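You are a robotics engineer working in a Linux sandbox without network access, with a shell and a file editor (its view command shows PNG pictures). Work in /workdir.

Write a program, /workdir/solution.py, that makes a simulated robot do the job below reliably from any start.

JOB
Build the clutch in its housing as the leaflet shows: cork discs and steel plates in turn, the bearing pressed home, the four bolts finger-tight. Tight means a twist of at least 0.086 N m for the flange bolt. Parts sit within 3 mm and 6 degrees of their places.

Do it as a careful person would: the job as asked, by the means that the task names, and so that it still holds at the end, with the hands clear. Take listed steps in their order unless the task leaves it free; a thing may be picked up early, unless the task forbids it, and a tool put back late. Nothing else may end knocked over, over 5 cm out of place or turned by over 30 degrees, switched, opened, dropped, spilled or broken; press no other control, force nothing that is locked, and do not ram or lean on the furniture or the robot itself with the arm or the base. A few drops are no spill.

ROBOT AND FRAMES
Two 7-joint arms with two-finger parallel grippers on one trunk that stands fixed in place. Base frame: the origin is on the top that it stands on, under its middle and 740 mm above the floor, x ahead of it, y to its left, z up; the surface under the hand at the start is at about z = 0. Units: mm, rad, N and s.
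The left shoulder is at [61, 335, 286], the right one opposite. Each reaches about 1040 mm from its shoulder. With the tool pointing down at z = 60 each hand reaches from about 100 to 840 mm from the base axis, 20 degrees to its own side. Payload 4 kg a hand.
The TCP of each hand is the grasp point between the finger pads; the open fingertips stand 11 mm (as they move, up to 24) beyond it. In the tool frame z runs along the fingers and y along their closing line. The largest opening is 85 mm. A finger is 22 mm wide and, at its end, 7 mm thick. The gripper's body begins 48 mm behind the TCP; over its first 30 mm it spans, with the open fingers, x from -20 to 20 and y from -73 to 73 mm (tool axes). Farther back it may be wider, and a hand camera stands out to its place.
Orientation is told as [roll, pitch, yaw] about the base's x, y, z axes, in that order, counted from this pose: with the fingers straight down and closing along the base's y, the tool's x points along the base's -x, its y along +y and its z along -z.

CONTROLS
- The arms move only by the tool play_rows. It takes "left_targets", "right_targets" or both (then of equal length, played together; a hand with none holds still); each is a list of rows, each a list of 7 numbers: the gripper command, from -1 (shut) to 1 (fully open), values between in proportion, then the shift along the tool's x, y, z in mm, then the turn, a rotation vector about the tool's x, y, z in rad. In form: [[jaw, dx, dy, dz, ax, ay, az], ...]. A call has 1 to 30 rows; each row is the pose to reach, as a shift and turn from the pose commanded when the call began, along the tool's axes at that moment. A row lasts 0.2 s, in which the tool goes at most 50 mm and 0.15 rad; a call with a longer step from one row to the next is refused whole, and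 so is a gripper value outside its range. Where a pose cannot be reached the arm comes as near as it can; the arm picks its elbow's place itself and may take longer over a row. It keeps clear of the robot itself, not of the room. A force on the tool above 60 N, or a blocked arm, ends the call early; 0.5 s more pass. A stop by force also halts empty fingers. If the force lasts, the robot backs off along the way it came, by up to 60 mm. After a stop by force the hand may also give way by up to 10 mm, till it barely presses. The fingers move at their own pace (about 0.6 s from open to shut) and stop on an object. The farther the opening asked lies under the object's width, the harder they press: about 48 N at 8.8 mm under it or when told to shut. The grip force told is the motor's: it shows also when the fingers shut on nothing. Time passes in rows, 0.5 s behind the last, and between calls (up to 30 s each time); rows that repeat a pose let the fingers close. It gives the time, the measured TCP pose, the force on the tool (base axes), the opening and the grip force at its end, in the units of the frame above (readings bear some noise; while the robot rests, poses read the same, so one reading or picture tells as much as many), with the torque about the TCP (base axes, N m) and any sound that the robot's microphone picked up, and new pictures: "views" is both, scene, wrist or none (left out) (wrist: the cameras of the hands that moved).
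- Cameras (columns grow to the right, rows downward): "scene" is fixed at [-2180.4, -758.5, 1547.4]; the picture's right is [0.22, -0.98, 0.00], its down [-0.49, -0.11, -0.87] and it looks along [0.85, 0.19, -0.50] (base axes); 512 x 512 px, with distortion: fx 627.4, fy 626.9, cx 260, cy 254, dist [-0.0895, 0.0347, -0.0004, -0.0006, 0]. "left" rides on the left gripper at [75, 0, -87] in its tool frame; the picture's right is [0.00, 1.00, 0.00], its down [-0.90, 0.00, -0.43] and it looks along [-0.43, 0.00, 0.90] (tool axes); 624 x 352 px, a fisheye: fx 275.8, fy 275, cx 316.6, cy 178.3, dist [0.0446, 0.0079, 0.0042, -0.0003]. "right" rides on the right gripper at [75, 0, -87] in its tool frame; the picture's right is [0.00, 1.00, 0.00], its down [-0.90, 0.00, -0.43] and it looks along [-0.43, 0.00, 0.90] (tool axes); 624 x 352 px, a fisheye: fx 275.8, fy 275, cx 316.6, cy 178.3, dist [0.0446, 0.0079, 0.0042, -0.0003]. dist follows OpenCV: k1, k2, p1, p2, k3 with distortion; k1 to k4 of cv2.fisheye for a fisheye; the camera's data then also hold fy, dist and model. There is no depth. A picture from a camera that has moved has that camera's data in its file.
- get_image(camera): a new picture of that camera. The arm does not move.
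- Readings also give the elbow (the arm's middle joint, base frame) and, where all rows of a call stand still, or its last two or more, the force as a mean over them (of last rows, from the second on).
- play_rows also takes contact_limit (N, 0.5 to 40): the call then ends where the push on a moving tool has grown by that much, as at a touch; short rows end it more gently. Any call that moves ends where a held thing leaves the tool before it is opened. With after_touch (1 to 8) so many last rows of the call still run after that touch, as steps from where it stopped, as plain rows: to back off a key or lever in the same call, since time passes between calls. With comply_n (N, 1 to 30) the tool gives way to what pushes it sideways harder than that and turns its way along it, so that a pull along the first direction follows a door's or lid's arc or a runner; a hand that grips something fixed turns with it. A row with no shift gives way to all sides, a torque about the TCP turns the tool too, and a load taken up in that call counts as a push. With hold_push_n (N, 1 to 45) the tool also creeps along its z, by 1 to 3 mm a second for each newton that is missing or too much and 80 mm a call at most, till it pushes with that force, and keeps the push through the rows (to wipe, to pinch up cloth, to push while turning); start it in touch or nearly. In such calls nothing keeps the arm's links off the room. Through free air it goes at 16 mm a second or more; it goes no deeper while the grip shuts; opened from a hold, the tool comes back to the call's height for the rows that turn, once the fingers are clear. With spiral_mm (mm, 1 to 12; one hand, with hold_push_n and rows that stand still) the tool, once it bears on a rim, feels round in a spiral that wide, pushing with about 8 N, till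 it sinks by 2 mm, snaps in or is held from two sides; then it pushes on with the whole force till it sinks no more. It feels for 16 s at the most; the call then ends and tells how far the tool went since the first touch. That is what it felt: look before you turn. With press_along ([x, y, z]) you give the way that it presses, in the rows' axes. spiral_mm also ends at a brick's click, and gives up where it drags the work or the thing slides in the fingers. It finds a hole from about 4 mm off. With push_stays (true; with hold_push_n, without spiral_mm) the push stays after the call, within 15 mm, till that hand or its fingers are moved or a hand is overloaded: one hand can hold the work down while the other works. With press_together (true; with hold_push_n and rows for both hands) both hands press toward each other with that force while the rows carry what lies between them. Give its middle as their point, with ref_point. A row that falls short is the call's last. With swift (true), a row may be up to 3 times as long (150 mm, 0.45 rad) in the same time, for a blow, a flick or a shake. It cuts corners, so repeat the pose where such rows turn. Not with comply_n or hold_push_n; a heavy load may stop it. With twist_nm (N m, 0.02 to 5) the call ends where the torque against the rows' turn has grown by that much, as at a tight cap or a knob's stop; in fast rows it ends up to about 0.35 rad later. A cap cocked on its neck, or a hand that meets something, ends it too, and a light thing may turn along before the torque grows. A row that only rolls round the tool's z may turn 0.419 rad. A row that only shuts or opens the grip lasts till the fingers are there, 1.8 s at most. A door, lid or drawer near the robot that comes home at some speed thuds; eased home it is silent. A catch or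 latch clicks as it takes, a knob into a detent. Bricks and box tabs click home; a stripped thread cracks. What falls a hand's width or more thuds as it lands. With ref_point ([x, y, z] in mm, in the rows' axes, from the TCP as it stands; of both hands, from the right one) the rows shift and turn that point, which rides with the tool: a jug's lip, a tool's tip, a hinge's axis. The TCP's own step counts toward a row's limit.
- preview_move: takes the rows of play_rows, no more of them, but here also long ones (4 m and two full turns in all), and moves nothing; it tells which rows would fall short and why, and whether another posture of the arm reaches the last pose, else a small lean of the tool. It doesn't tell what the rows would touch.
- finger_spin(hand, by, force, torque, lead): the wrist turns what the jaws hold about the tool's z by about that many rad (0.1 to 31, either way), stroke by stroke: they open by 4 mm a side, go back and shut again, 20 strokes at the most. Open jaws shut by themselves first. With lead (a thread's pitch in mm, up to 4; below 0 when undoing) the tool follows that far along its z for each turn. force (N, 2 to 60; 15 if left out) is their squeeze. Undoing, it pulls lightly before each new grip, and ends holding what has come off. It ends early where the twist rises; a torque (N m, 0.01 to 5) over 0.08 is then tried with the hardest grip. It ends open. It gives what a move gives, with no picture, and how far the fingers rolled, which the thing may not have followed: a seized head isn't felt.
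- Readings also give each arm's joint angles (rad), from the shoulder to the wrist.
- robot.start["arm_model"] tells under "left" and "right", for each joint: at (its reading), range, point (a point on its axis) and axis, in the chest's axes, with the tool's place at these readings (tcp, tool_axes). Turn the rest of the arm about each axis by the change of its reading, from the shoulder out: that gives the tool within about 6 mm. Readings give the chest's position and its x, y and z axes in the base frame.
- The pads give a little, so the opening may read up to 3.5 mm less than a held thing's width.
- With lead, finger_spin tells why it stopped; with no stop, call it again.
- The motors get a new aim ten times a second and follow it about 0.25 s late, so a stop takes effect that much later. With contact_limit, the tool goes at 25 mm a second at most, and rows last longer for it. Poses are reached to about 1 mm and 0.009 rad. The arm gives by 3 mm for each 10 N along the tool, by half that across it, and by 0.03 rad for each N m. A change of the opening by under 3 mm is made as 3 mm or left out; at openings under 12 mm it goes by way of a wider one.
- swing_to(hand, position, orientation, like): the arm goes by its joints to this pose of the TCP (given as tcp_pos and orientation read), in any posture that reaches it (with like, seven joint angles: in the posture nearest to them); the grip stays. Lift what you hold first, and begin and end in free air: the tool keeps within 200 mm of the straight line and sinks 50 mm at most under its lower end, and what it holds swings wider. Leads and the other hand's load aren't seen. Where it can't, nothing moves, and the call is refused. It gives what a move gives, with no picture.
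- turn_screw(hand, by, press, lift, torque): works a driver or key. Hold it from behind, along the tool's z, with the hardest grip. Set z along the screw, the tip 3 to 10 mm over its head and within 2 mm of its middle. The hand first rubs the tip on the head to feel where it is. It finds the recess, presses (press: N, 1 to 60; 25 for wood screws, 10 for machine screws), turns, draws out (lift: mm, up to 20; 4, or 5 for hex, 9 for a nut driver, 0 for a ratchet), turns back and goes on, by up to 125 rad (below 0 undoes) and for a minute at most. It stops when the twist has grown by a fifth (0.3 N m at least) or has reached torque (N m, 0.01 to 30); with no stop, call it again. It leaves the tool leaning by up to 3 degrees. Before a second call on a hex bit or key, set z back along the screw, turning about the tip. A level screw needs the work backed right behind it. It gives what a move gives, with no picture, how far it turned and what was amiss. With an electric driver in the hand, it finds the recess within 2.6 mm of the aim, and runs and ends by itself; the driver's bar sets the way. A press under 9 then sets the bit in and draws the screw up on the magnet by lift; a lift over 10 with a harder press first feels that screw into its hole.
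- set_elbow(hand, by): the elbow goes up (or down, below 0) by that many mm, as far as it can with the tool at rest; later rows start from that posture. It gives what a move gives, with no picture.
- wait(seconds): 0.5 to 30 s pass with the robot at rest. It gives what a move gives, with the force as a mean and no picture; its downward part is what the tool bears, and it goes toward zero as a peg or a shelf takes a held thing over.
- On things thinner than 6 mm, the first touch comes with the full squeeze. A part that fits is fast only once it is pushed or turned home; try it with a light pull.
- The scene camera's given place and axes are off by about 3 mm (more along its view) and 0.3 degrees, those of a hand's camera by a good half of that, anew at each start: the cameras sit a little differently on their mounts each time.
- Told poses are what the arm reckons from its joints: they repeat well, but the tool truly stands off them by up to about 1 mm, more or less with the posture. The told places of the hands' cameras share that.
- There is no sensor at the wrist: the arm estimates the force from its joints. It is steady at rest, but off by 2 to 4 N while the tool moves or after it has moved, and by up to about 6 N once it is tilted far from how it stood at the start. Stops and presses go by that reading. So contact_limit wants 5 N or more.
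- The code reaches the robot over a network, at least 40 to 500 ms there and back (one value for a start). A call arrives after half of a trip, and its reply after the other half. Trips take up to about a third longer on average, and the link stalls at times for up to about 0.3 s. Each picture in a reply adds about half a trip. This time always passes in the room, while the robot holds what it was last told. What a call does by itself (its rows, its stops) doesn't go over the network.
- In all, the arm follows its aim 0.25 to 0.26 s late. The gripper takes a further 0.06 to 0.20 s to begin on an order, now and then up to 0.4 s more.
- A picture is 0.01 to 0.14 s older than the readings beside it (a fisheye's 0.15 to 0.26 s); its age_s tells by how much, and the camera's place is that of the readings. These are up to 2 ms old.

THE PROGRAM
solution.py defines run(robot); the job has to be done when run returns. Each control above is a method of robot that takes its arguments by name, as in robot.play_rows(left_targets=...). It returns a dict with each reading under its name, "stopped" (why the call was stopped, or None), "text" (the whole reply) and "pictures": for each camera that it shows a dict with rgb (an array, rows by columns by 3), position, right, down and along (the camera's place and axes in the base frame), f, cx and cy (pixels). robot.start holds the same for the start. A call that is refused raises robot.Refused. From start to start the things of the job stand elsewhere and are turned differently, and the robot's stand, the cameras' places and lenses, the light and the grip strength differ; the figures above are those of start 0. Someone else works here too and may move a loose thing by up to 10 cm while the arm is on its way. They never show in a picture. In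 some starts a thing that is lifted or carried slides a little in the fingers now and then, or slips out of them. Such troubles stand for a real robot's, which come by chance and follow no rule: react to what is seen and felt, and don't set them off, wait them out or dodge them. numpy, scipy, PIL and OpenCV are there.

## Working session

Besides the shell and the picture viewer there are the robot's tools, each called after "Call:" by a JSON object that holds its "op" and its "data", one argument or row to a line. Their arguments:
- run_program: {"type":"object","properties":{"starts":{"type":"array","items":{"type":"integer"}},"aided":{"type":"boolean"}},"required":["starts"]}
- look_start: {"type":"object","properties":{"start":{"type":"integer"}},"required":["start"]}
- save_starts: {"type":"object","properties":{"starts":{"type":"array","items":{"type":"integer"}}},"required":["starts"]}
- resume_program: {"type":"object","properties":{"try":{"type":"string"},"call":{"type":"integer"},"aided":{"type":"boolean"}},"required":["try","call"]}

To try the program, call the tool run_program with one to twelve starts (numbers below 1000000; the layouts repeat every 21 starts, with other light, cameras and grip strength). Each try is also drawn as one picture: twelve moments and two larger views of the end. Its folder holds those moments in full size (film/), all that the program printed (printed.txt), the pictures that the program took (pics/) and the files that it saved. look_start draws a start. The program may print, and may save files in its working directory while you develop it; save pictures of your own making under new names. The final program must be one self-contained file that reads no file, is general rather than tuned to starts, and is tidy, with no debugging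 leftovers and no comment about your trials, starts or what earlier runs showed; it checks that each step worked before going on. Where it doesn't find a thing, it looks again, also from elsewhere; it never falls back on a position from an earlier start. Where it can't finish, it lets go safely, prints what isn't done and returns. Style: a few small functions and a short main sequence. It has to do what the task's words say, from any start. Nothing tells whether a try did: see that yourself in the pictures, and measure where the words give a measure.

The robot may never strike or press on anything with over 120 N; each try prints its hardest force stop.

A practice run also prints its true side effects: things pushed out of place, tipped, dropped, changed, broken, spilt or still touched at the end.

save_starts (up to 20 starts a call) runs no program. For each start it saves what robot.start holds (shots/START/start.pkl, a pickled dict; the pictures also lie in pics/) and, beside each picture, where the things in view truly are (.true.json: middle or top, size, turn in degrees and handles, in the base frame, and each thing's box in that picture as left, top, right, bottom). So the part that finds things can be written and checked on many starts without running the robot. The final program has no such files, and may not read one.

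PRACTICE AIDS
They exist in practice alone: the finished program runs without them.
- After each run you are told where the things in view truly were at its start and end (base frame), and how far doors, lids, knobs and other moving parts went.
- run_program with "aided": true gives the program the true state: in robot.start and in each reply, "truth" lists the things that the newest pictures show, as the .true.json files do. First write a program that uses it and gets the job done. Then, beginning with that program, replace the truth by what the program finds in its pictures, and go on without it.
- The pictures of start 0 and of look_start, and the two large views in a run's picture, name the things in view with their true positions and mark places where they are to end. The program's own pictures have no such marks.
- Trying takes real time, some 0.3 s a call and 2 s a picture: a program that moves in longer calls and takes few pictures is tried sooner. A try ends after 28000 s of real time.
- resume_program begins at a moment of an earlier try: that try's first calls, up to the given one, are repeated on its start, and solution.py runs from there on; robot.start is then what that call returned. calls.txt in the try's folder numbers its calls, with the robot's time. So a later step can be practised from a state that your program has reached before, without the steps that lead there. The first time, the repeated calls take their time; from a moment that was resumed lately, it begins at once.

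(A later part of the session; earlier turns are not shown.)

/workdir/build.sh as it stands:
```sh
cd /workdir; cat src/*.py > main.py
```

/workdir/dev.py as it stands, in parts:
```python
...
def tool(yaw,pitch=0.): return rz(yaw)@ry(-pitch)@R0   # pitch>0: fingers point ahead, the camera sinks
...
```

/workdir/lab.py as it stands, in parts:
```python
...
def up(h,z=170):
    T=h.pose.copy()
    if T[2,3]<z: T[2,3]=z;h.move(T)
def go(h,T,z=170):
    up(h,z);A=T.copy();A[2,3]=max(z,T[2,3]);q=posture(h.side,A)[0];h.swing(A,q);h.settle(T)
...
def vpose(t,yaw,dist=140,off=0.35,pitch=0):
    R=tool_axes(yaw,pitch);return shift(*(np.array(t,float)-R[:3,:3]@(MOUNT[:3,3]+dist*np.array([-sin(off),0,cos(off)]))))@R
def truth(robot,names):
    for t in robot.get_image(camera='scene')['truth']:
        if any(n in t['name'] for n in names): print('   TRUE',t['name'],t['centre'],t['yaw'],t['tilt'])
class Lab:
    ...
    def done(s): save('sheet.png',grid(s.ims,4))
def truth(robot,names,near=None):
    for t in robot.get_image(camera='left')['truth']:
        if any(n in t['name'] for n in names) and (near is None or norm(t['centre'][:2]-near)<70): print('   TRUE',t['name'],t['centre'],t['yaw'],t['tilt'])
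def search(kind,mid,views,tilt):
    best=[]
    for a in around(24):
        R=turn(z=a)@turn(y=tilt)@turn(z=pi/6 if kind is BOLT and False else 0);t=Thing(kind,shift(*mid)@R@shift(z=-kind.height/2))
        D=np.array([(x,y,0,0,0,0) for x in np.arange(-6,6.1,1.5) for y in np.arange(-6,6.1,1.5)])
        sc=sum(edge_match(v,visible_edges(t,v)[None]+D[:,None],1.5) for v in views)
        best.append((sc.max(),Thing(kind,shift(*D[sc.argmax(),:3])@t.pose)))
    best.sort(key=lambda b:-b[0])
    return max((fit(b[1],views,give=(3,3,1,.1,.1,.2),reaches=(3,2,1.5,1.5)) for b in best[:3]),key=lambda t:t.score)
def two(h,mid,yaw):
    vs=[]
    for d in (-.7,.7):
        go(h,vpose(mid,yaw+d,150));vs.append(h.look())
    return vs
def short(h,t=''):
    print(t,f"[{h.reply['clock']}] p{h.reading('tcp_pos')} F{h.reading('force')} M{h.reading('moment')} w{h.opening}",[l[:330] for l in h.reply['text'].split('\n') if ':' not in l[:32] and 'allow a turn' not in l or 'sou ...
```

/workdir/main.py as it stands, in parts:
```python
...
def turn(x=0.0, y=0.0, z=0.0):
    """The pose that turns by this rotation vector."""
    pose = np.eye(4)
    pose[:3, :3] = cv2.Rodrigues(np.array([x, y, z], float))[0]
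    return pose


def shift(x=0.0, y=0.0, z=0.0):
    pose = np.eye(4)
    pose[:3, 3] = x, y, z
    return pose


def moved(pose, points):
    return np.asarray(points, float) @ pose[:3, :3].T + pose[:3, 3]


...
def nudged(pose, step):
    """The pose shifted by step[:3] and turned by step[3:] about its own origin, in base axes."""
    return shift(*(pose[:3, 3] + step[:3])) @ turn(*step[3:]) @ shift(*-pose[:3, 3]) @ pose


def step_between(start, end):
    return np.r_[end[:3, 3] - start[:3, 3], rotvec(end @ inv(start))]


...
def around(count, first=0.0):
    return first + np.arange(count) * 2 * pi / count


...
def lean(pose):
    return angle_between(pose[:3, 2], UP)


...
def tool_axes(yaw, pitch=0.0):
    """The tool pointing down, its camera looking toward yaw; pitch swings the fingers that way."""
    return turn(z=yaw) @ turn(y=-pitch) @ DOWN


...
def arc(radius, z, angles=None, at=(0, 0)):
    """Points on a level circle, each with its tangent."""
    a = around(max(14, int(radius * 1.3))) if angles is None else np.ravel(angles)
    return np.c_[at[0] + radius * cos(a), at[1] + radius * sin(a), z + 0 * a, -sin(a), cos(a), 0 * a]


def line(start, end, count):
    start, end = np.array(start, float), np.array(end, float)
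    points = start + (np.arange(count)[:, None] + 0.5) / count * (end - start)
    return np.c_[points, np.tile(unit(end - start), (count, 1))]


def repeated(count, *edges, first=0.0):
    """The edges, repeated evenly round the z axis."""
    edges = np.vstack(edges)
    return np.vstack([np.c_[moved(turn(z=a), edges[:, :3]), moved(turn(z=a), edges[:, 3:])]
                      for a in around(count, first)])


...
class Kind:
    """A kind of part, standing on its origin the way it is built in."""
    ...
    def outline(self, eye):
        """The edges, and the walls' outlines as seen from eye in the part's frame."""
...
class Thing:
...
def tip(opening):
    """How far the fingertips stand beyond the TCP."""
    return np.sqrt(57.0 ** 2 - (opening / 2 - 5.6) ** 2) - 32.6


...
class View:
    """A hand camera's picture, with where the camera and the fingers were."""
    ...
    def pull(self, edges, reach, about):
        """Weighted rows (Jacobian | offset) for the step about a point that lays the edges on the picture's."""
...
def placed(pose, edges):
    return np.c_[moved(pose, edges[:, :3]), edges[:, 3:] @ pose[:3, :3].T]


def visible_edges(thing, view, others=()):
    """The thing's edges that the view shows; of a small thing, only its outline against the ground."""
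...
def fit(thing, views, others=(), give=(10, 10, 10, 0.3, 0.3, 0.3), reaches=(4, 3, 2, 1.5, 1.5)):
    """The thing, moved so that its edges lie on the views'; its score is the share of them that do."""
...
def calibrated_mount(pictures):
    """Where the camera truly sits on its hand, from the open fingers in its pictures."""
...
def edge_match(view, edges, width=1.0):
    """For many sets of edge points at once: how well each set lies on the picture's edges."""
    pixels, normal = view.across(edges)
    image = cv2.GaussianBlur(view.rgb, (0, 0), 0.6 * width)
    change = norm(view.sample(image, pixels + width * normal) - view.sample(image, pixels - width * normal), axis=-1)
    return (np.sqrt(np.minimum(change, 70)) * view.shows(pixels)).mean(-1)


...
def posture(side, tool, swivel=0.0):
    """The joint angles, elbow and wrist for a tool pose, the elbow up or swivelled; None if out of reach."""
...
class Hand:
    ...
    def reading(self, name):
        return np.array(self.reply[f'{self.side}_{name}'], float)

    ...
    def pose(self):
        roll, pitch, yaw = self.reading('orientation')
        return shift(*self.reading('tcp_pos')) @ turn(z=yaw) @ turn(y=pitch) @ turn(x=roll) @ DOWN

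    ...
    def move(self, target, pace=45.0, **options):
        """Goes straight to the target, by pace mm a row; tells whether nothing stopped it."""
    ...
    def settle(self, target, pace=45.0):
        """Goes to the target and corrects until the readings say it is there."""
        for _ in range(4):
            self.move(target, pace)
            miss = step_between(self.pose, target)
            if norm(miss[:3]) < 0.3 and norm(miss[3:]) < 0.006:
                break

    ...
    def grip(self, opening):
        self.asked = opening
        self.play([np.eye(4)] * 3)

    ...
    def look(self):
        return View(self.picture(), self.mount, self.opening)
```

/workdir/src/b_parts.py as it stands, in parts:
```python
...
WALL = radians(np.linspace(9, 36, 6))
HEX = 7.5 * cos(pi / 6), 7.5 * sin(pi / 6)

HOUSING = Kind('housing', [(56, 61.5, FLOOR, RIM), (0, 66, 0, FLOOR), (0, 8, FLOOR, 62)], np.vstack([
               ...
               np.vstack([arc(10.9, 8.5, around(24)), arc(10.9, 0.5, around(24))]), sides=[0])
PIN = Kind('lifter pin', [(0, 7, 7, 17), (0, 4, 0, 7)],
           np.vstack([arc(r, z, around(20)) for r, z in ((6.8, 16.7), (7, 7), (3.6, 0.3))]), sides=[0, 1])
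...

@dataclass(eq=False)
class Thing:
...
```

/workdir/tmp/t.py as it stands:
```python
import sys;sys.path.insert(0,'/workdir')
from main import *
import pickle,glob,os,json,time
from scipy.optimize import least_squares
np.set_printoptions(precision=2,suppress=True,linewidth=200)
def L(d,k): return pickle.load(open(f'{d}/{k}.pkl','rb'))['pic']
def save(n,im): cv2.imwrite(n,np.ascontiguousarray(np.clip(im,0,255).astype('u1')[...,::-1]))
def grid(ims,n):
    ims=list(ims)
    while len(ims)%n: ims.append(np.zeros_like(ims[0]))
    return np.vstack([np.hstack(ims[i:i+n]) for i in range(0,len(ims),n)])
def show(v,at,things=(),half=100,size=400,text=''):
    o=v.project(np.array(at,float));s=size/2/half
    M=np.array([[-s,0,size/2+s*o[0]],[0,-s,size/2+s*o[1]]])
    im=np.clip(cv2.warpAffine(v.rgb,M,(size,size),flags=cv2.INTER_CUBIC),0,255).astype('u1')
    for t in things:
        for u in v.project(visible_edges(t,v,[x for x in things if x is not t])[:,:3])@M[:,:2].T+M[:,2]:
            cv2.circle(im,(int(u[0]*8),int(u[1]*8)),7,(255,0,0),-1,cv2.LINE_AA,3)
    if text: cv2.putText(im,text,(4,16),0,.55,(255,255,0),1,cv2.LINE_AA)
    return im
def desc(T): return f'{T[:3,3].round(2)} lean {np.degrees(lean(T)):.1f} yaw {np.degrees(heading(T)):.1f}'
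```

View /workdir/runs/008_start1/sheet.png

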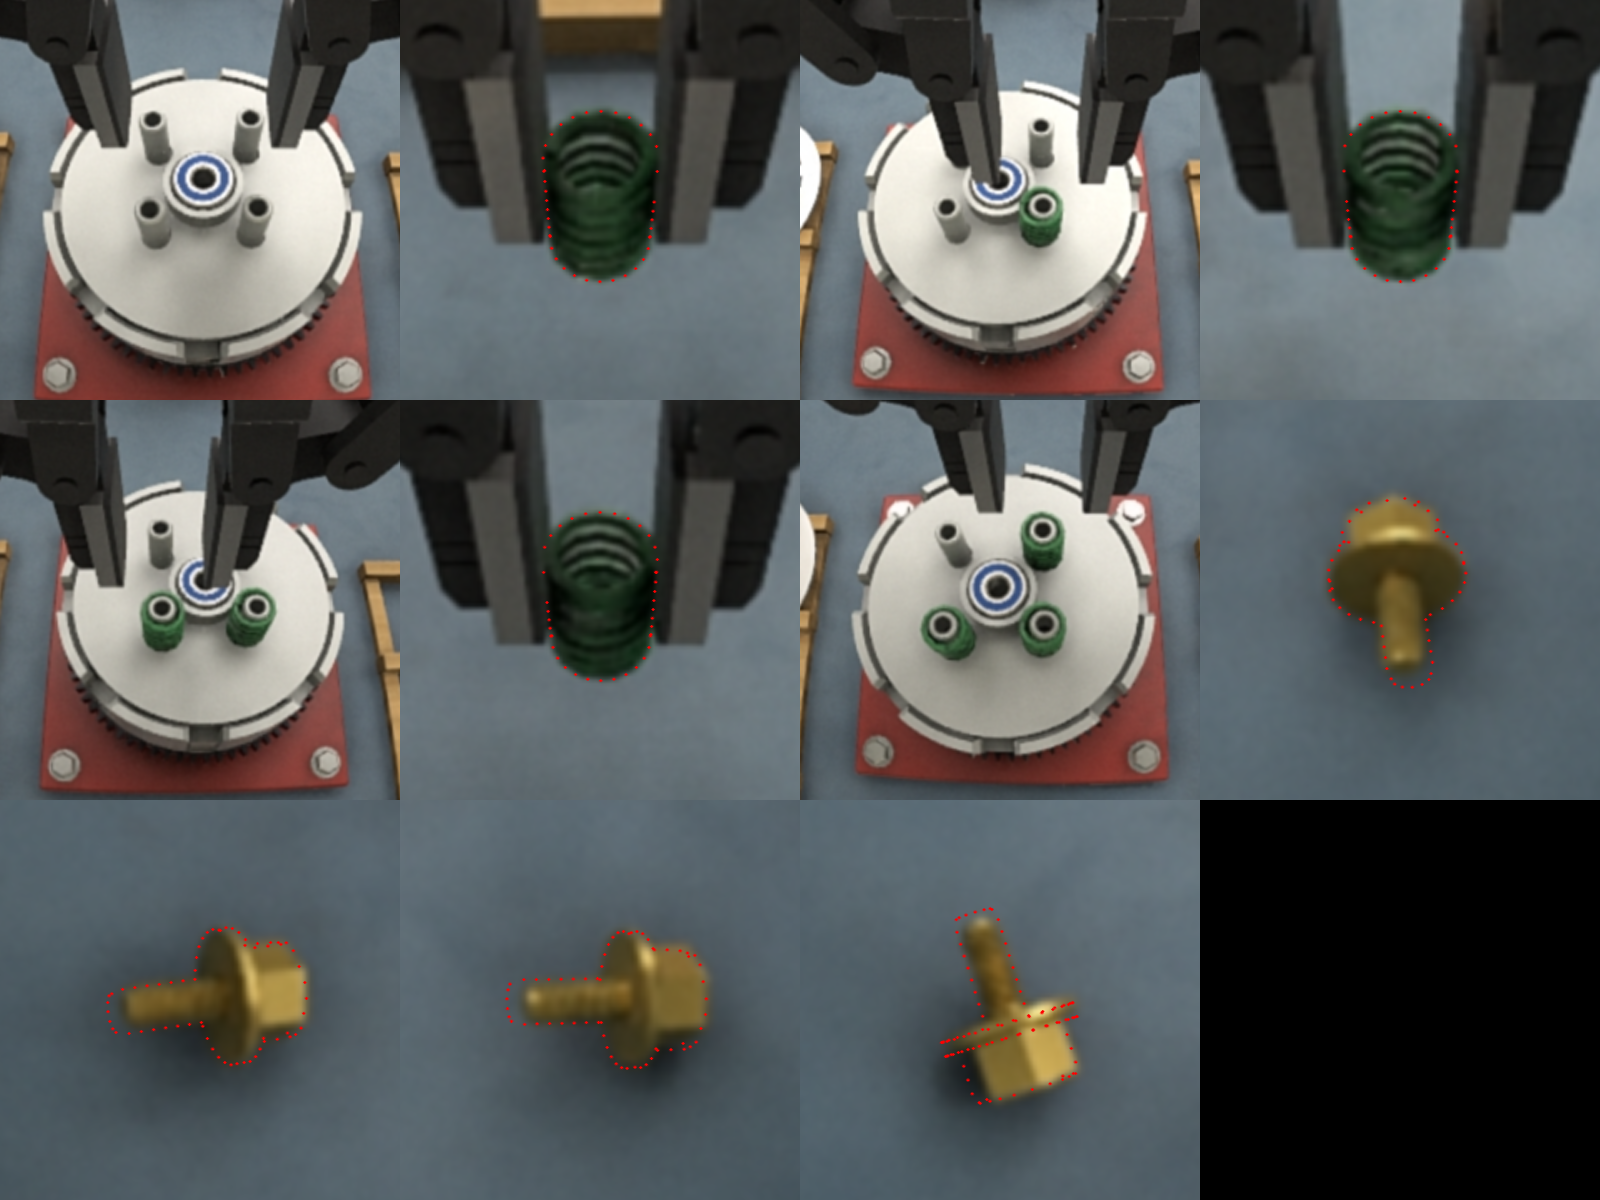

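```bash
cd /workdir; ls runs/008_start1/pics | tail -12; cat runs/008_start1/pics/$(ls runs/008_start1/pics | grep json | tail -1) | head -c 900; echo; cat > tmp/a.py <<'E'
from t import *
sv=pickle.load(open('/workdir/runs/005_start1/survey.pkl','rb'));ml,mr=calibrated_mount(sv[:4]),calibrated_mount(sv[4:])
ims=[]
def V(k,m): return View(L('../runs/003_start1',k),m)
for ks,m,at in [(['boltb0','boltb1','boltb2'],mr,(603,-336,9)),(['bolta0','bolta1'],mr,(509,-134,9)),(['boltc0','boltc1'],mr,(415,-513,9)),(['spr0','spr1'],ml,(501,287,12)),(['pin0','pin1','pin2'],ml,(252,-182,7))]:
    for k in ks: ims.append(show(V(k,m),at,[],48,text=k))
save('a.png',grid(ims,4))
E
cd tmp; python a.py
```

```text
481_left.json
481_left.png
482_left.json
482_left.png
495_right.json
495_right.png
503_right.json
503_right.png
509_right.json
509_right.png
516_right.json
516_right.png
{"position": [455.8, -479.5, 151.6], "right": [0.6451, -0.7641, -0.0028], "down": [-0.6902, -0.5844, 0.4268], "along": [-0.3277, -0.2734, -0.9044], "f": 275.8, "cx": 316.6, "cy": 178.3, "fy": 275.0, "dist": [0.0446, 0.0079, 0.0042, -0.0003], "model": "fisheye", "age_s": 0.187}
```

View /workdir/tmp/a.png

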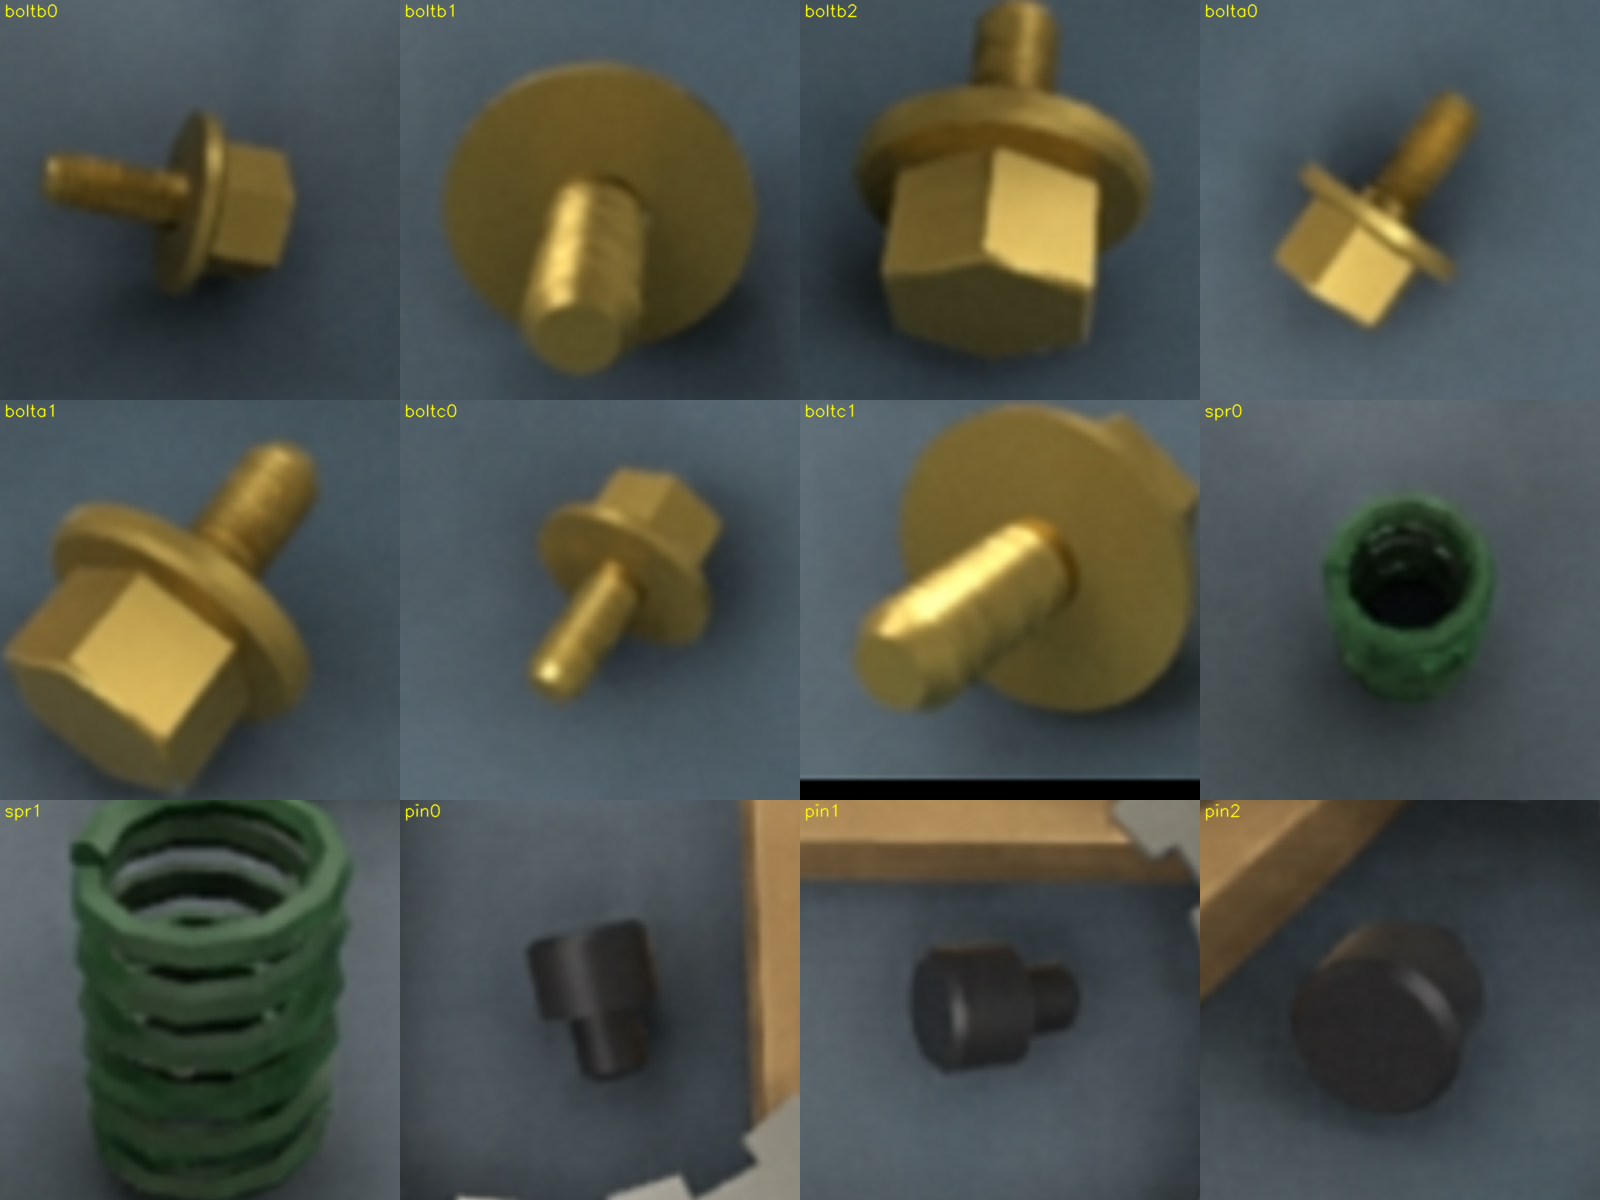

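```bash
cd /workdir; cat > tmp/dims.py <<'E'
from t import *
from lab import search
sv=pickle.load(open('/workdir/runs/005_start1/survey.pkl','rb'));ml,mr=calibrated_mount(sv[:4]),calibrated_mount(sv[4:])
def V(k,m): return View(L('../runs/003_start1',k),m)
def bolt(p):
    ls,rs,rt,ch,rf,tf,rh,th=p;H=rh*cos(pi/6),rh*sin(pi/6);top=ls+tf+th
    return Kind('b',[(0,rf,ls,ls+tf),(0,rs,ch,ls),(0,rh*.866,ls+tf,top),(0,rt,0,ch)],np.vstack([arc(rf,ls+.2,around(28)),arc(rf,ls+tf-.2,around(28)),arc(rt,0,around(12)),arc(rs,ch,around(12)),repeated(6,line((H[0],-H[1],top),(*H,top),3),line((*H,ls+tf+1),(*H,top-.5),3))]),6,[1])
def pin(p):
    ls,rs,rh,th,c1,c2=p
    return Kind('p',[(0,rh,ls,ls+th-c1),(0,rs,c2,ls),(0,rh-c1,ls,ls+th),(0,rs-c2,0,ls)],np.vstack([arc(r,z,around(20)) for r,z in ((rh-c1,ls+th),(rh,ls+th-c1),(rh,ls),(rs-c2,0),(rs,c2))]),0,[0,1])
def bundle(make,p,groups,free):
    p=np.array(p,float);ims=[]
    for it in range(7):
        k=make(p);rows=[];reach=3 if it<3 else 1.5;nv=sum(len(g[1]) for g in groups);n=len(p)+6*len(groups)+3*nv;vi=0
        for gi,g in enumerate(groups):
            for v in g[1]:
                t=Thing(k,g[0]);eye=moved(inv(g[0]),v.eye);E=placed(t.pose,k.outline(eye));vis=visible_edges(t,v);idx=[np.argmin(norm(E-e,axis=1)) for e in vis]
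                r,w=v.pull(vis,reach,t.pose[:3,3]);J=np.zeros((len(r),n+1));J[:,len(p)+6*gi:len(p)+6*gi+6]=r[:,:6];J[:,-1]=r[:,6]
                o=len(p)+6*len(groups)+3*vi;J[:,o:o+3]=-r[:,:3];vi+=1
                for j in free:
                    q=p.copy();q[j]+=.001;E2=placed(t.pose,make(q).outline(eye))
                    if len(E2)==len(E):J[:,j]=((E2-E)[idx,:3]*r[:,:3]).sum(1)/.001
                rows.append(J)
        J=np.vstack(rows);pr=np.r_[[1]*len(p),[.01]*6*len(groups),[8]*3*nv];x=np.zeros(n)
        for _ in range(5):
            m=J[:,-1]-J[:,:-1]@x;W=J[:,:-1].T/(1+(m/(.3*reach))**2);x=np.linalg.solve(W@J[:,:-1]+np.diag(pr),W@J[:,-1])
        p+=x[:len(p)];vi=0
        for gi,g in enumerate(groups):
            g[0]=nudged(g[0],x[len(p)+6*gi:][:6])
            for v in g[1]: v.pose=shift(*x[len(p)+6*len(groups)+3*vi:][:3]*(it<3))@v.pose;vi+=1
    print(p,np.median(np.abs(m)))
    for g in groups:
        t=Thing(make(p),g[0]);print(t.middle,g[0][:3,2],np.degrees(lean(g[0])),g[0][2,:2])
        for v in g[1]: ims.append(show(v,t.middle,[t],56))
    return ims
def init(k,at,vs,tilt,roll):
    best=[]
    for a in around(36):
        t=Thing(k,shift(*at)@turn(z=a)@turn(y=tilt)@turn(z=roll)@shift(z=-k.height/2));D=np.array([(x,y,0,0,0,0) for x in np.arange(-4,4.1,1) for y in np.arange(-4,4.1,1)])
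        sc=sum(edge_match(v,visible_edges(t,v)[None]+D[:,None],2) for v in vs);best.append((sc.max(),shift(*D[sc.argmax(),:3])@t.pose))
    return fit(Thing(k,max(best,key=lambda b:b[0])[1]),vs,give=(3,3,2,.1,.1,.2),reaches=(5,4,3,2)).pose
p=[14,3,2.2,.9,9.5,2,7.5,8];G=[]
for ks,at in [(['boltb0','boltb1','boltb2'],(603,-336,10)),(['bolta0','bolta1'],(509,-134,10)),(['boltc0','boltc1'],(415,-513,10))]:
    vs=[V(k,mr) for k in ks];G.append([init(bolt(p),at,vs,radians(107),pi/6),vs])
ims=bundle(bolt,p,G,range(8))
p=[7,4,7,10,.6,.6];vs=[V(k,ml) for k in ['pin0','pin1','pin2']]
ims+=bundle(pin,p,[[init(pin(p),(252,-182,7),vs,radians(67),0),vs]],range(6))
save('a.png',grid(ims,5))
E
cd tmp; python dims.py
```

```text
[13.77  2.84  1.89  1.33  9.41  1.86  6.94  8.12] 0.17526580191423838
[ 602.76 -340.31   10.03] [ 0.08  0.96 -0.28] 106.28492724922869 [-0.82  0.51]
[ 509.09 -133.56   10.27] [-0.77  0.57 -0.28] 106.18479204926071 [-0.89  0.37]
[ 415.87 -512.87   10.2 ] [ 0.47  0.83 -0.29] 106.75705300552768 [-0.83  0.49]
[ 8.05  3.75  6.69  8.84 -0.03  0.99] 0.21618091162921388
[ 251.69 -182.39    7.17] [-0.22  0.91  0.36] 68.77801646034177 [-0.64  0.67]
```

View /workdir/tmp/a.png

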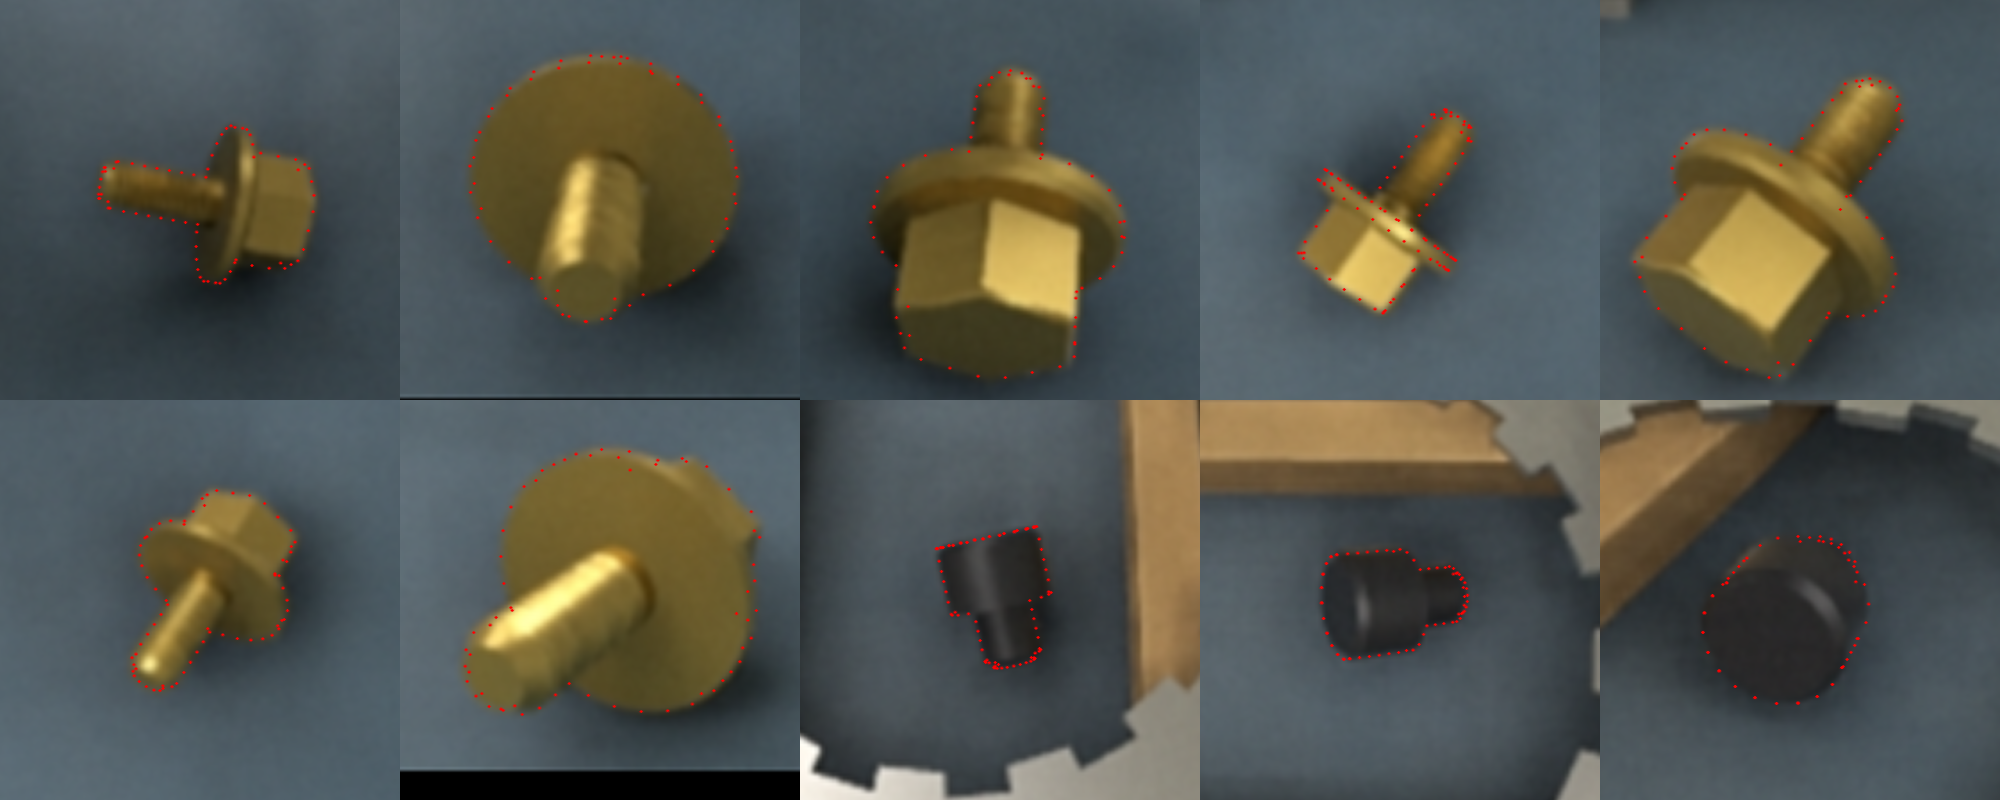

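```bash
cd /workdir; python - <<'E'
s=open('src/b_parts.py').read()
a=s.index("PIN = Kind");b=s.index("@dataclass(eq=False)")
s=s[:a]+'''PIN = Kind('lifter pin', [(0, 6.8, 8, 17), (0, 3.8, 1, 8), (0, 2.8, 0, 1)],
           np.vstack([arc(r, z, around(20)) for r, z in ((6.7, 16.9), (6.7, 8), (3.75, 1), (2.8, 0))]), sides=[0, 1])
SPRING = Kind('spring', [(0, 8.3, 0, 24)], np.vstack([arc(8.3, z, around(24)) for z in (0.3, 23.7)]), sides=[0])
BOLT = Kind('flange bolt', [(0, 9.5, 14, 15.8), (0, 2.9, 1.3, 14), (0, 6, 15.8, 23.8), (0, 1.9, 0, 1.3)], np.vstack([
    arc(9.4, 14.1, around(28)), arc(9.4, 15.6, around(28)), arc(1.9, 0.1, around(10)), arc(2.85, 1.4, around(10)),
    repeated(6, line((6, -3.46, 23.8), (6, 3.46, 23.8), 3), line((6, 3.46, 17), (6, 3.46, 23.3), 3))]), 6, [1])


'''+s[b:]
s=s.replace("HEX = 7.5 * cos(pi / 6), 7.5 * sin(pi / 6)\n","")
open('src/b_parts.py','w').write(s)
s=open('lab.py').read().replace("turn(z=pi/6 if kind is BOLT and False else 0)","turn(z=pi/6)")
open('lab.py','w').write(s)
E
sh build.sh
cat > solution.py <<'E'
import sys;sys.path.insert(0,'/workdir')
from lab import *
def pickbolt(s,h,mid,theta,flange):
    vs=two(h,mid,pi);b=search(BOLT,mid,vs,radians(106.4));ax=b.pose[:3,2];print('bolt',b.middle,ax,b.score)
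    yaw=np.arctan2(-ax[1],-ax[0]);w=19 if flange else 12
    R=tool_axes(yaw,theta)
    if flange:
        c=moved(b.pose,(0,0,14.9));p=c-R[:3,:3]@[-3,0,tip(w)-4.5]
    else:
        c=moved(b.pose,(0,0,19.8));p=c-R[:3,:3]@[7.8,0,tip(w)-4]
    G=shift(*p)@R;print('lowest',moved(G,[(-11,0,tip(w)),(11,0,tip(w))])[:,2])
    h.grip(w+14);go(h,G@shift(z=-25));h.settle(G@shift(z=-12));h.move(G,5);short(h,'at');h.grip(0);short(h,'gripped');h.move(shift(z=25)@G,10)
    hold=inv(G)@b.pose;v=h.look();t=fit(Thing(BOLT,v.tool@hold),[v],give=(1,1,1,.1,.1,.1));print(' in hand',step_between(hold,inv(v.tool)@t.pose),t.score);s.ims.append(show(v,t.middle,[t],60));return inv(v.tool)@t.pose
def setbolt(s,h,hold,a,out):
    P=s.H.pose@shift(24*cos(a),24*sin(a),92-.3)
    G=P@inv(hold);z=G[:3,2];G=P@turn(z=out+pi-np.arctan2(z[1],z[0]))@inv(hold);print('q',posture(h.side,G)[0])
    go(h,shift(z=8)@G,200);h.settle(shift(z=2)@G);v=h.look();t=fit(Thing(BOLT,v.tool@hold),[v],give=(1,1,1,.1,.1,.1));s.ims.append(show(v,t.middle,[t],70))
    h.move(shift(z=-12)@G,1.5,contact_limit=6);short(h,'down');print(' tip at',(h.pose@hold)[:3,3]-P[:3,3]);v=h.look();s.ims.append(show(v,t.middle,[],70))
    h.grip(h.opening+10);v=h.look();s.ims.append(show(v,t.middle,[],70));truth(s.robot,['bolt'],P[:2,3]) if h.side=='left' else 0
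    h.move(h.pose@shift(z=-30),10);up(h,200)
def run(robot):
    s=Lab(robot);l,r,H=s.l,s.r,s.H
    go(r,shift(300,-600,300)@tool_axes(pi))
    hold=pickbolt(s,l,(509,-134,10),-radians(16.4),False)
    setbolt(s,l,hold,pi/4,radians(75))
    go(l,vpose((293,17,100),pi,130));v=l.look();s.ims.append(show(v,(293,17,100),[],70));truth(robot,['bolt'],H.pose[:2,3])
    s.done()
E
```

```text
(no output)
```

Call:
{"op": "resume_program", "data": {
  "try": "008_start1",
  "call": 470,
  "aided": true
}}

```text
start 1: the program crashed; ended at 626 s after 15 calls; force stops 0; side effects: none; picture: runs/009_start1/film.png
truly, at the start (base frame, mm): thrust washer middle [418.0, 425.0, 18.0], turned -90.0 degrees; clutch centre middle [435.0, -23.0, 27.0], turned -90.0 degrees; cork disc middle [246.0, 165.0, 14.0], turned -78.0 degrees; plain steel plate middle [244.0, -168.0, 13.0], turned -83.0 degrees; cork disc middle [246.0, 315.0, 14.0], turned -60.0 degrees; plain steel plate middle [243.0, -318.0, 13.0], turned -69.0 degrees; cork disc middle [396.0, 165.0, 14.0], turned -42.0 degrees; plain steel plate middle [394.0, -169.0, 13.0], turned -55.0 degrees; cork disc middle [396.0, 315.0, 14.0], turned -24.0 degrees; spring plate middle [137.0, -152.0, 9.0], turned 92.0 degrees; lifter pin middle [252.0, -182.0, 7.0], turned 44.0 degrees; green spring middle [212.0, 513.0, 12.0], turned 142.0 degrees; green spring middle [501.0, 287.0, 12.0], turned 88.0 degrees; green spring middle [585.0, 388.0, 12.0], turned -111.0 degrees; green spring middle [351.0, 496.0, 12.0], turned -172.0 degrees; release bearing middle [540.0, -216.0, 5.0], turned 41.0 degrees
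truly, at the end (base frame, mm): clutch centre middle [276.0, 0.0, 65.0], turned -89.0 degrees; cork disc middle [276.0, 0.0, 49.0], turned -91.0 degrees; plain steel plate middle [245.0, -168.0, 13.0], turned -83.0 degrees; cork disc middle [276.0, 0.0, 52.0], turned -45.0 degrees; cork disc middle [276.0, 0.0, 44.0], turned -45.0 degrees; cork disc middle [276.0, 0.0, 57.0], turned -45.0 degrees; spring plate middle [276.0, 0.0, 69.0], turned 90.0 degrees; lifter pin middle [252.0, -182.0, 7.0], turned 44.0 degrees; green spring middle [293.0, 18.0, 80.0], turned 82.0 degrees; green spring middle [258.0, 17.0, 80.0], turned -109.0 degrees; green spring middle [294.0, -17.0, 80.0], turned -173.0 degrees; release bearing middle [276.0, 0.0, 76.0], turned 85.0 degrees; flange bolt middle [415.0, -513.0, 10.0], turned 60.0 degrees; flange bolt middle [166.0, -483.0, 10.0], turned 5.0 degrees; flange bolt middle [509.0, -134.0, 10.0], turned 143.0 degrees; flange bolt middle [602.0, -340.0, 10.0], turned 85.0 degrees
bolt [ 509.16 -133.35    9.69] [-0.78  0.55 -0.3 ] 0.7874015748031497
lowest [-1.81  4.4 ]
Traceback (most recent call last):
  File "solution.py", line 24, in run
    hold=pickbolt(s,l,(509,-134,10),-radians(16.4),False)
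  File "solution.py", line 12, in pickbolt
    h.grip(w+14);go(h,G@shift(z=-25));h.settle(G@shift(z=-12));h.move(G,5);short(h,'at');h.grip(0);short(h,'gripped');h.move(shift(z=25)@G,10)
                 ~~^^^^^^^^^^^^^^^^^^
  File "/workdir/lab.py", line 9, in go
    up(h,z);A=T.copy();A[2,3]=max(z,T[2,3]);q=posture(h.side,A)[0];h.swing(A,q);h.settle(T)
                                              ~~~~~~~~~~~~~~~~~^^^
TypeError: 'NoneType' object is not subscriptable
```

```bash
cd /workdir; python - <<'E'
s=open('solution.py').read()
s=s.replace("[-3,0,tip(w)-4.5]","[5.5,0,tip(w)-6]").replace("[7.8,0,tip(w)-4]","[-7.7,0,tip(w)-1.8]").replace("-radians(16.4),False","radians(16.4),False")
a=s.index("def run");open('exp.py','w').write(s[:a])
open('solution.py','w').write("import sys;sys.path.insert(0,'/workdir')\nfrom exp import *\n"+s[a:])
E
```

```text
(no output)
```

Call:
{"op": "resume_program", "data": {
  "try": "008_start1",
  "call": 470,
  "aided": true
}}

```text
start 1: the program crashed; ended at 660 s after 36 calls; force stops 0; side effects: cl bolt is still touched; picture: runs/010_start1/film.png
truly, at the start (base frame, mm): thrust washer middle [418.0, 425.0, 18.0], turned -90.0 degrees; clutch centre middle [435.0, -23.0, 27.0], turned -90.0 degrees; cork disc middle [246.0, 165.0, 14.0], turned -78.0 degrees; plain steel plate middle [244.0, -168.0, 13.0], turned -83.0 degrees; cork disc middle [246.0, 315.0, 14.0], turned -60.0 degrees; plain steel plate middle [243.0, -318.0, 13.0], turned -69.0 degrees; cork disc middle [396.0, 165.0, 14.0], turned -42.0 degrees; plain steel plate middle [394.0, -169.0, 13.0], turned -55.0 degrees; cork disc middle [396.0, 315.0, 14.0], turned -24.0 degrees; spring plate middle [137.0, -152.0, 9.0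], turned 92.0 degrees; lifter pin middle [252.0, -182.0, 7.0], turned 44.0 degrees; green spring middle [212.0, 513.0, 12.0], turned 142.0 degrees; green spring middle [501.0, 287.0, 12.0], turned 88.0 degrees; green spring middle [585.0, 388.0, 12.0], turned -111.0 degrees; green spring middle [351.0, 496.0, 12.0], turned -172.0 degrees; release bearing middle [540.0, -216.0, 5.0], turned 41.0 degrees
truly, at the end (base frame, mm): clutch centre middle [276.0, 0.0, 65.0], turned -89.0 degrees; cork disc middle [276.0, 0.0, 49.0], turned -91.0 degrees; plain steel plate middle [245.0, -168.0, 13.0], turned -83.0 degrees; cork disc middle [276.0, 0.0, 52.0], turned -45.0 degrees; cork disc middle [276.0, 0.0, 44.0], turned -45.0 degrees; cork disc middle [276.0, 0.0, 57.0], turned -45.0 degrees; spring plate middle [276.0, 0.0, 69.0], turned 90.0 degrees; lifter pin middle [252.0, -182.0, 7.0], turned 44.0 degrees; green spring middle [293.0, 18.0, 80.0], turned 82.0 degrees; green spring middle [258.0, 17.0, 80.0], turned -109.0 degrees; green spring middle [294.0, -17.0, 80.0], turned -173.0 degrees; release bearing middle [276.0, 0.0, 76.0], turned 85.0 degrees; flange bolt middle [415.0, -513.0, 10.0], turned 60.0 degrees; flange bolt middle [166.0, -483.0, 10.0], turned 5.0 degrees; flange bolt middle [510.0, -133.0, 183.0], turned 160.0 degrees; flange bolt middle [602.0, -340.0, 10.0], turned 85.0 degrees
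bolt [ 508.85 -133.24    8.91] [-0.77  0.55 -0.32] 0.746031746031746
lowest [ 5.56 -0.65]
at [655.0] p[ 491.2 -121.3   26.4] F[-0.9 -1.4  3.4] M[0.13 0.22 0.32] w26.5 
gripped [656.6] p[ 491.4 -120.9   26.9] F[ 0.5 -2.5  2.9] M[0.18 0.2  0.12] w12.0 
 in hand [-0.05  0.1   0.14  0.01 -0.03 -0.01] 0.7096774193548387
q [-0.03  1.31  0.    2.12 -1.27  1.57 -2.87]
Traceback (most recent call last):
  File "solution.py", line 7, in run
    setbolt(s,l,hold,pi/4,radians(75))
    ~~~~~~~^^^^^^^^^^^^^^^^^^^^^^^^^^^
  File "/workdir/exp.py", line 17, in setbolt
    go(h,shift(z=8)@G,200);h.settle(shift(z=2)@G);v=h.look();t=fit(Thing(BOLT,v.tool@hold),[v],give=(1,1,1,.1,.1,.1));s.ims.append(show(v,t.middle,[t],70))
    ~~^^^^^^^^^^^^^^^^^^^^
  File "/workdir/lab.py", line 9, in go
    up(h,z);A=T.copy();A[2,3]=max(z,T[2,3]);q=posture(h.side,A)[0];h.swing(A,q);h.settle(T)
                                                                   ~~~~~~~^^^^^
  File "/workdir/main.py", line 440, in swing
    self.reply = self.robot.swing_to(hand=self.side, position=target[:3, 3].tolist(),
                 ~~~~~~~~~~~~~~~~~~~^^^^^^^^^^^^^^^^^^^^^^^^^^^^^^^^^^^^^^^^^^^^^^^^^
Refused: it found no way there; nothing moved
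```

```bash
cd /workdir; cat >> lab.py <<'E'
def fk(side,q):
    flip=np.eye(4) if side=='left' else MIRROR
    e=shift(*SHOULDER)@turn(z=-q[0])@turn(y=q[1])@turn(z=q[2])@shift(z=UPPER_ARM)
    w=e@turn(y=q[3])@shift(z=FOREARM)
    return flip@w@turn(z=q[4])@turn(y=q[5])@turn(z=q[6]-pi)@shift(z=WRIST)@flip
def swing(h,T,q,depth=0):
    try: h.swing(T,q)
    except h.robot.Refused as e:
        print('refused',depth,e)
        if depth>2: raise
        m=(h.reading('joint angles')+q)/2;M=fk(h.side,m)
        if M[2,3]<200:
            M[2,3]=200
        swing(h,M,m,depth+1);swing(h,T,q,depth+1)
def go(h,T,z=170):
    up(h,z);A=T.copy();A[2,3]=max(z,T[2,3]);q=posture(h.side,A)[0];swing(h,A,q);h.settle(T)
E
python - <<'E'
from lab import *
st=pickle.load(open('shots/0/start.pkl','rb'))
for s in ('left','right'): print(fk(s,st[s+'_joint angles'])[:3],st[s+'_tcp_pos'],[ (j['range']) for j in st['arm_model'][s]['joints']] if 'joints' in st['arm_model'][s] else st['arm_model'][s].keys())
E
sed -i 's/radians(75))/radians(20))/' solution.py; python - <<'E'
import sys;sys.path.insert(0,'/workdir')
from lab import *
for out in range(-180,180,20):
    G=shift(293,17,120)@tool_axes(radians(out+180),-pi/2)@turn(z=0)
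    G=shift(293,17,120)@tool_axes(radians(out),-pi/2)
    print(out,[None if (p:=posture(s,G)) is None else (p[0].round(2),bool((abs(p[0])<JOINT_RANGE).all())) for s in ('left','right')])
E
```

```text
[[ -1.     0.    -0.   452.4 ]
 [  0.     1.    -0.   107.48]
 [  0.    -0.    -1.   287.26]] [446.7, 109.4, 290.3] dict_keys(['at', 'range', 'point', 'axis', 'slides', 'tcp', 'tool_axes'])
[[  -1.     -0.      0.    372.97]
 [  -0.      1.      0.   -280.  ]
 [  -0.      0.     -1.    346.69]] [374.7, -266.6, 352.8] dict_keys(['at', 'range', 'point', 'axis', 'slides', 'tcp', 'tool_axes'])
-180 [(array([1.81, 1.23, 0.  , 2.15, 1.34, 1.51, 2.91]), True), (array([1.79, 1.22, 0.  , 2.05, 1.36, 1.54, 3.02]), True)]
-160 [(array([ 1.71,  1.21,  0.  ,  1.84,  1.09,  1.61, -3.06]), False), (array([ 1.81,  1.32,  0.  ,  2.36, -1.47, -1.63, -0.53]), True)]
-140 [(array([ 1.58,  1.26,  0.  ,  1.52,  0.9 ,  1.8 , -2.86]), True), (array([ 1.6 ,  1.59,  0.  ,  2.6 , -1.19, -2.14, -0.94]), False)]
-120 [(array([ 1.44,  1.34,  0.  ,  1.2 ,  0.75,  2.03, -2.75]), True), (array([ 0.79,  1.76,  0.  ,  2.67,  0.76, -2.76,  0.73]), False)]
-100 [(array([ 1.29,  1.44,  0.  ,  0.9 ,  0.62,  2.27, -2.71]), False), (array([ 0.23,  1.47,  0.  ,  2.52,  1.29, -1.87,  0.8 ]), True)]
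-80 [(array([ 1.14,  1.55,  0.  ,  0.62,  0.44,  2.5 , -2.78]), False), (array([ 0.15,  1.26,  0.  ,  2.24, -1.54,  1.56, -2.78]), True)]
-60 [(array([ 0.98,  1.62,  0.  ,  0.44,  0.14,  2.65, -3.02]), False), (array([ 0.2 ,  1.21,  0.  ,  1.93, -1.25,  1.57,  3.14]), False)]
-40 [(array([ 0.83,  1.6 ,  0.  ,  0.48, -0.26,  2.62,  2.91]), False), (array([ 0.31,  1.25,  0.  ,  1.59, -1.02,  1.73,  2.88]), True)]
-20 [(array([ 0.67,  1.51,  0.  ,  0.7 , -0.51,  2.43,  2.74]), False), (array([ 0.43,  1.33,  0.  ,  1.25, -0.86,  1.96,  2.72]), True)]
0 [(array([ 0.52,  1.41,  0.  ,  1.  , -0.66,  2.19,  2.72]), False), (array([ 0.57,  1.45,  0.  ,  0.89, -0.74,  2.22,  2.63]), False)]
20 [(array([ 0.38,  1.31,  0.  ,  1.31, -0.8 ,  1.95,  2.78]), True), (array([ 0.71,  1.59,  0.  ,  0.51, -0.65,  2.51,  2.59]), False)]
40 [(array([ 0.24,  1.24,  0.  ,  1.63, -0.95,  1.73,  2.92]), True), None]
60 [(array([ 0.12,  1.21,  0.  ,  1.94, -1.16,  1.57, -3.13]), False), None]
80 [(array([ 0.03,  1.26,  0.  ,  2.25, -1.43,  1.52, -2.77]), True), None]
100 [(array([ 0.05,  1.48,  0.  ,  2.53,  1.43, -1.74,  0.86]), True), (array([ 1.3 ,  1.53,  0.  ,  0.66,  0.68,  2.4 , -2.6 ]), False)]
120 [(array([ 0.52,  1.87,  0.  ,  2.71,  1.35, -2.6 ,  1.31]), False), (array([ 1.44,  1.4 ,  0.  ,  1.03,  0.79,  2.12, -2.66]), False)]
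140 [(array([ 1.61,  1.75,  0.  ,  2.67, -1.34, -2.2 , -1.2 ]), False), (array([ 1.58,  1.29,  0.  ,  1.38,  0.92,  1.87, -2.78]), True)]
160 [(array([ 1.84,  1.38,  0.  ,  2.44, -1.51, -1.62, -0.68]), True), (array([ 1.7 ,  1.23,  0.  ,  1.72,  1.1 ,  1.66, -2.97]), True)]
```

```bash
cd /workdir; sed -i 's/radians(20))/radians(78))/' solution.py; tail -3 runs/010_start1/calls.txt
```

```text
503 658.0 s play_rows
504 658.2 s get_image
505 659.9 s play_rows
```

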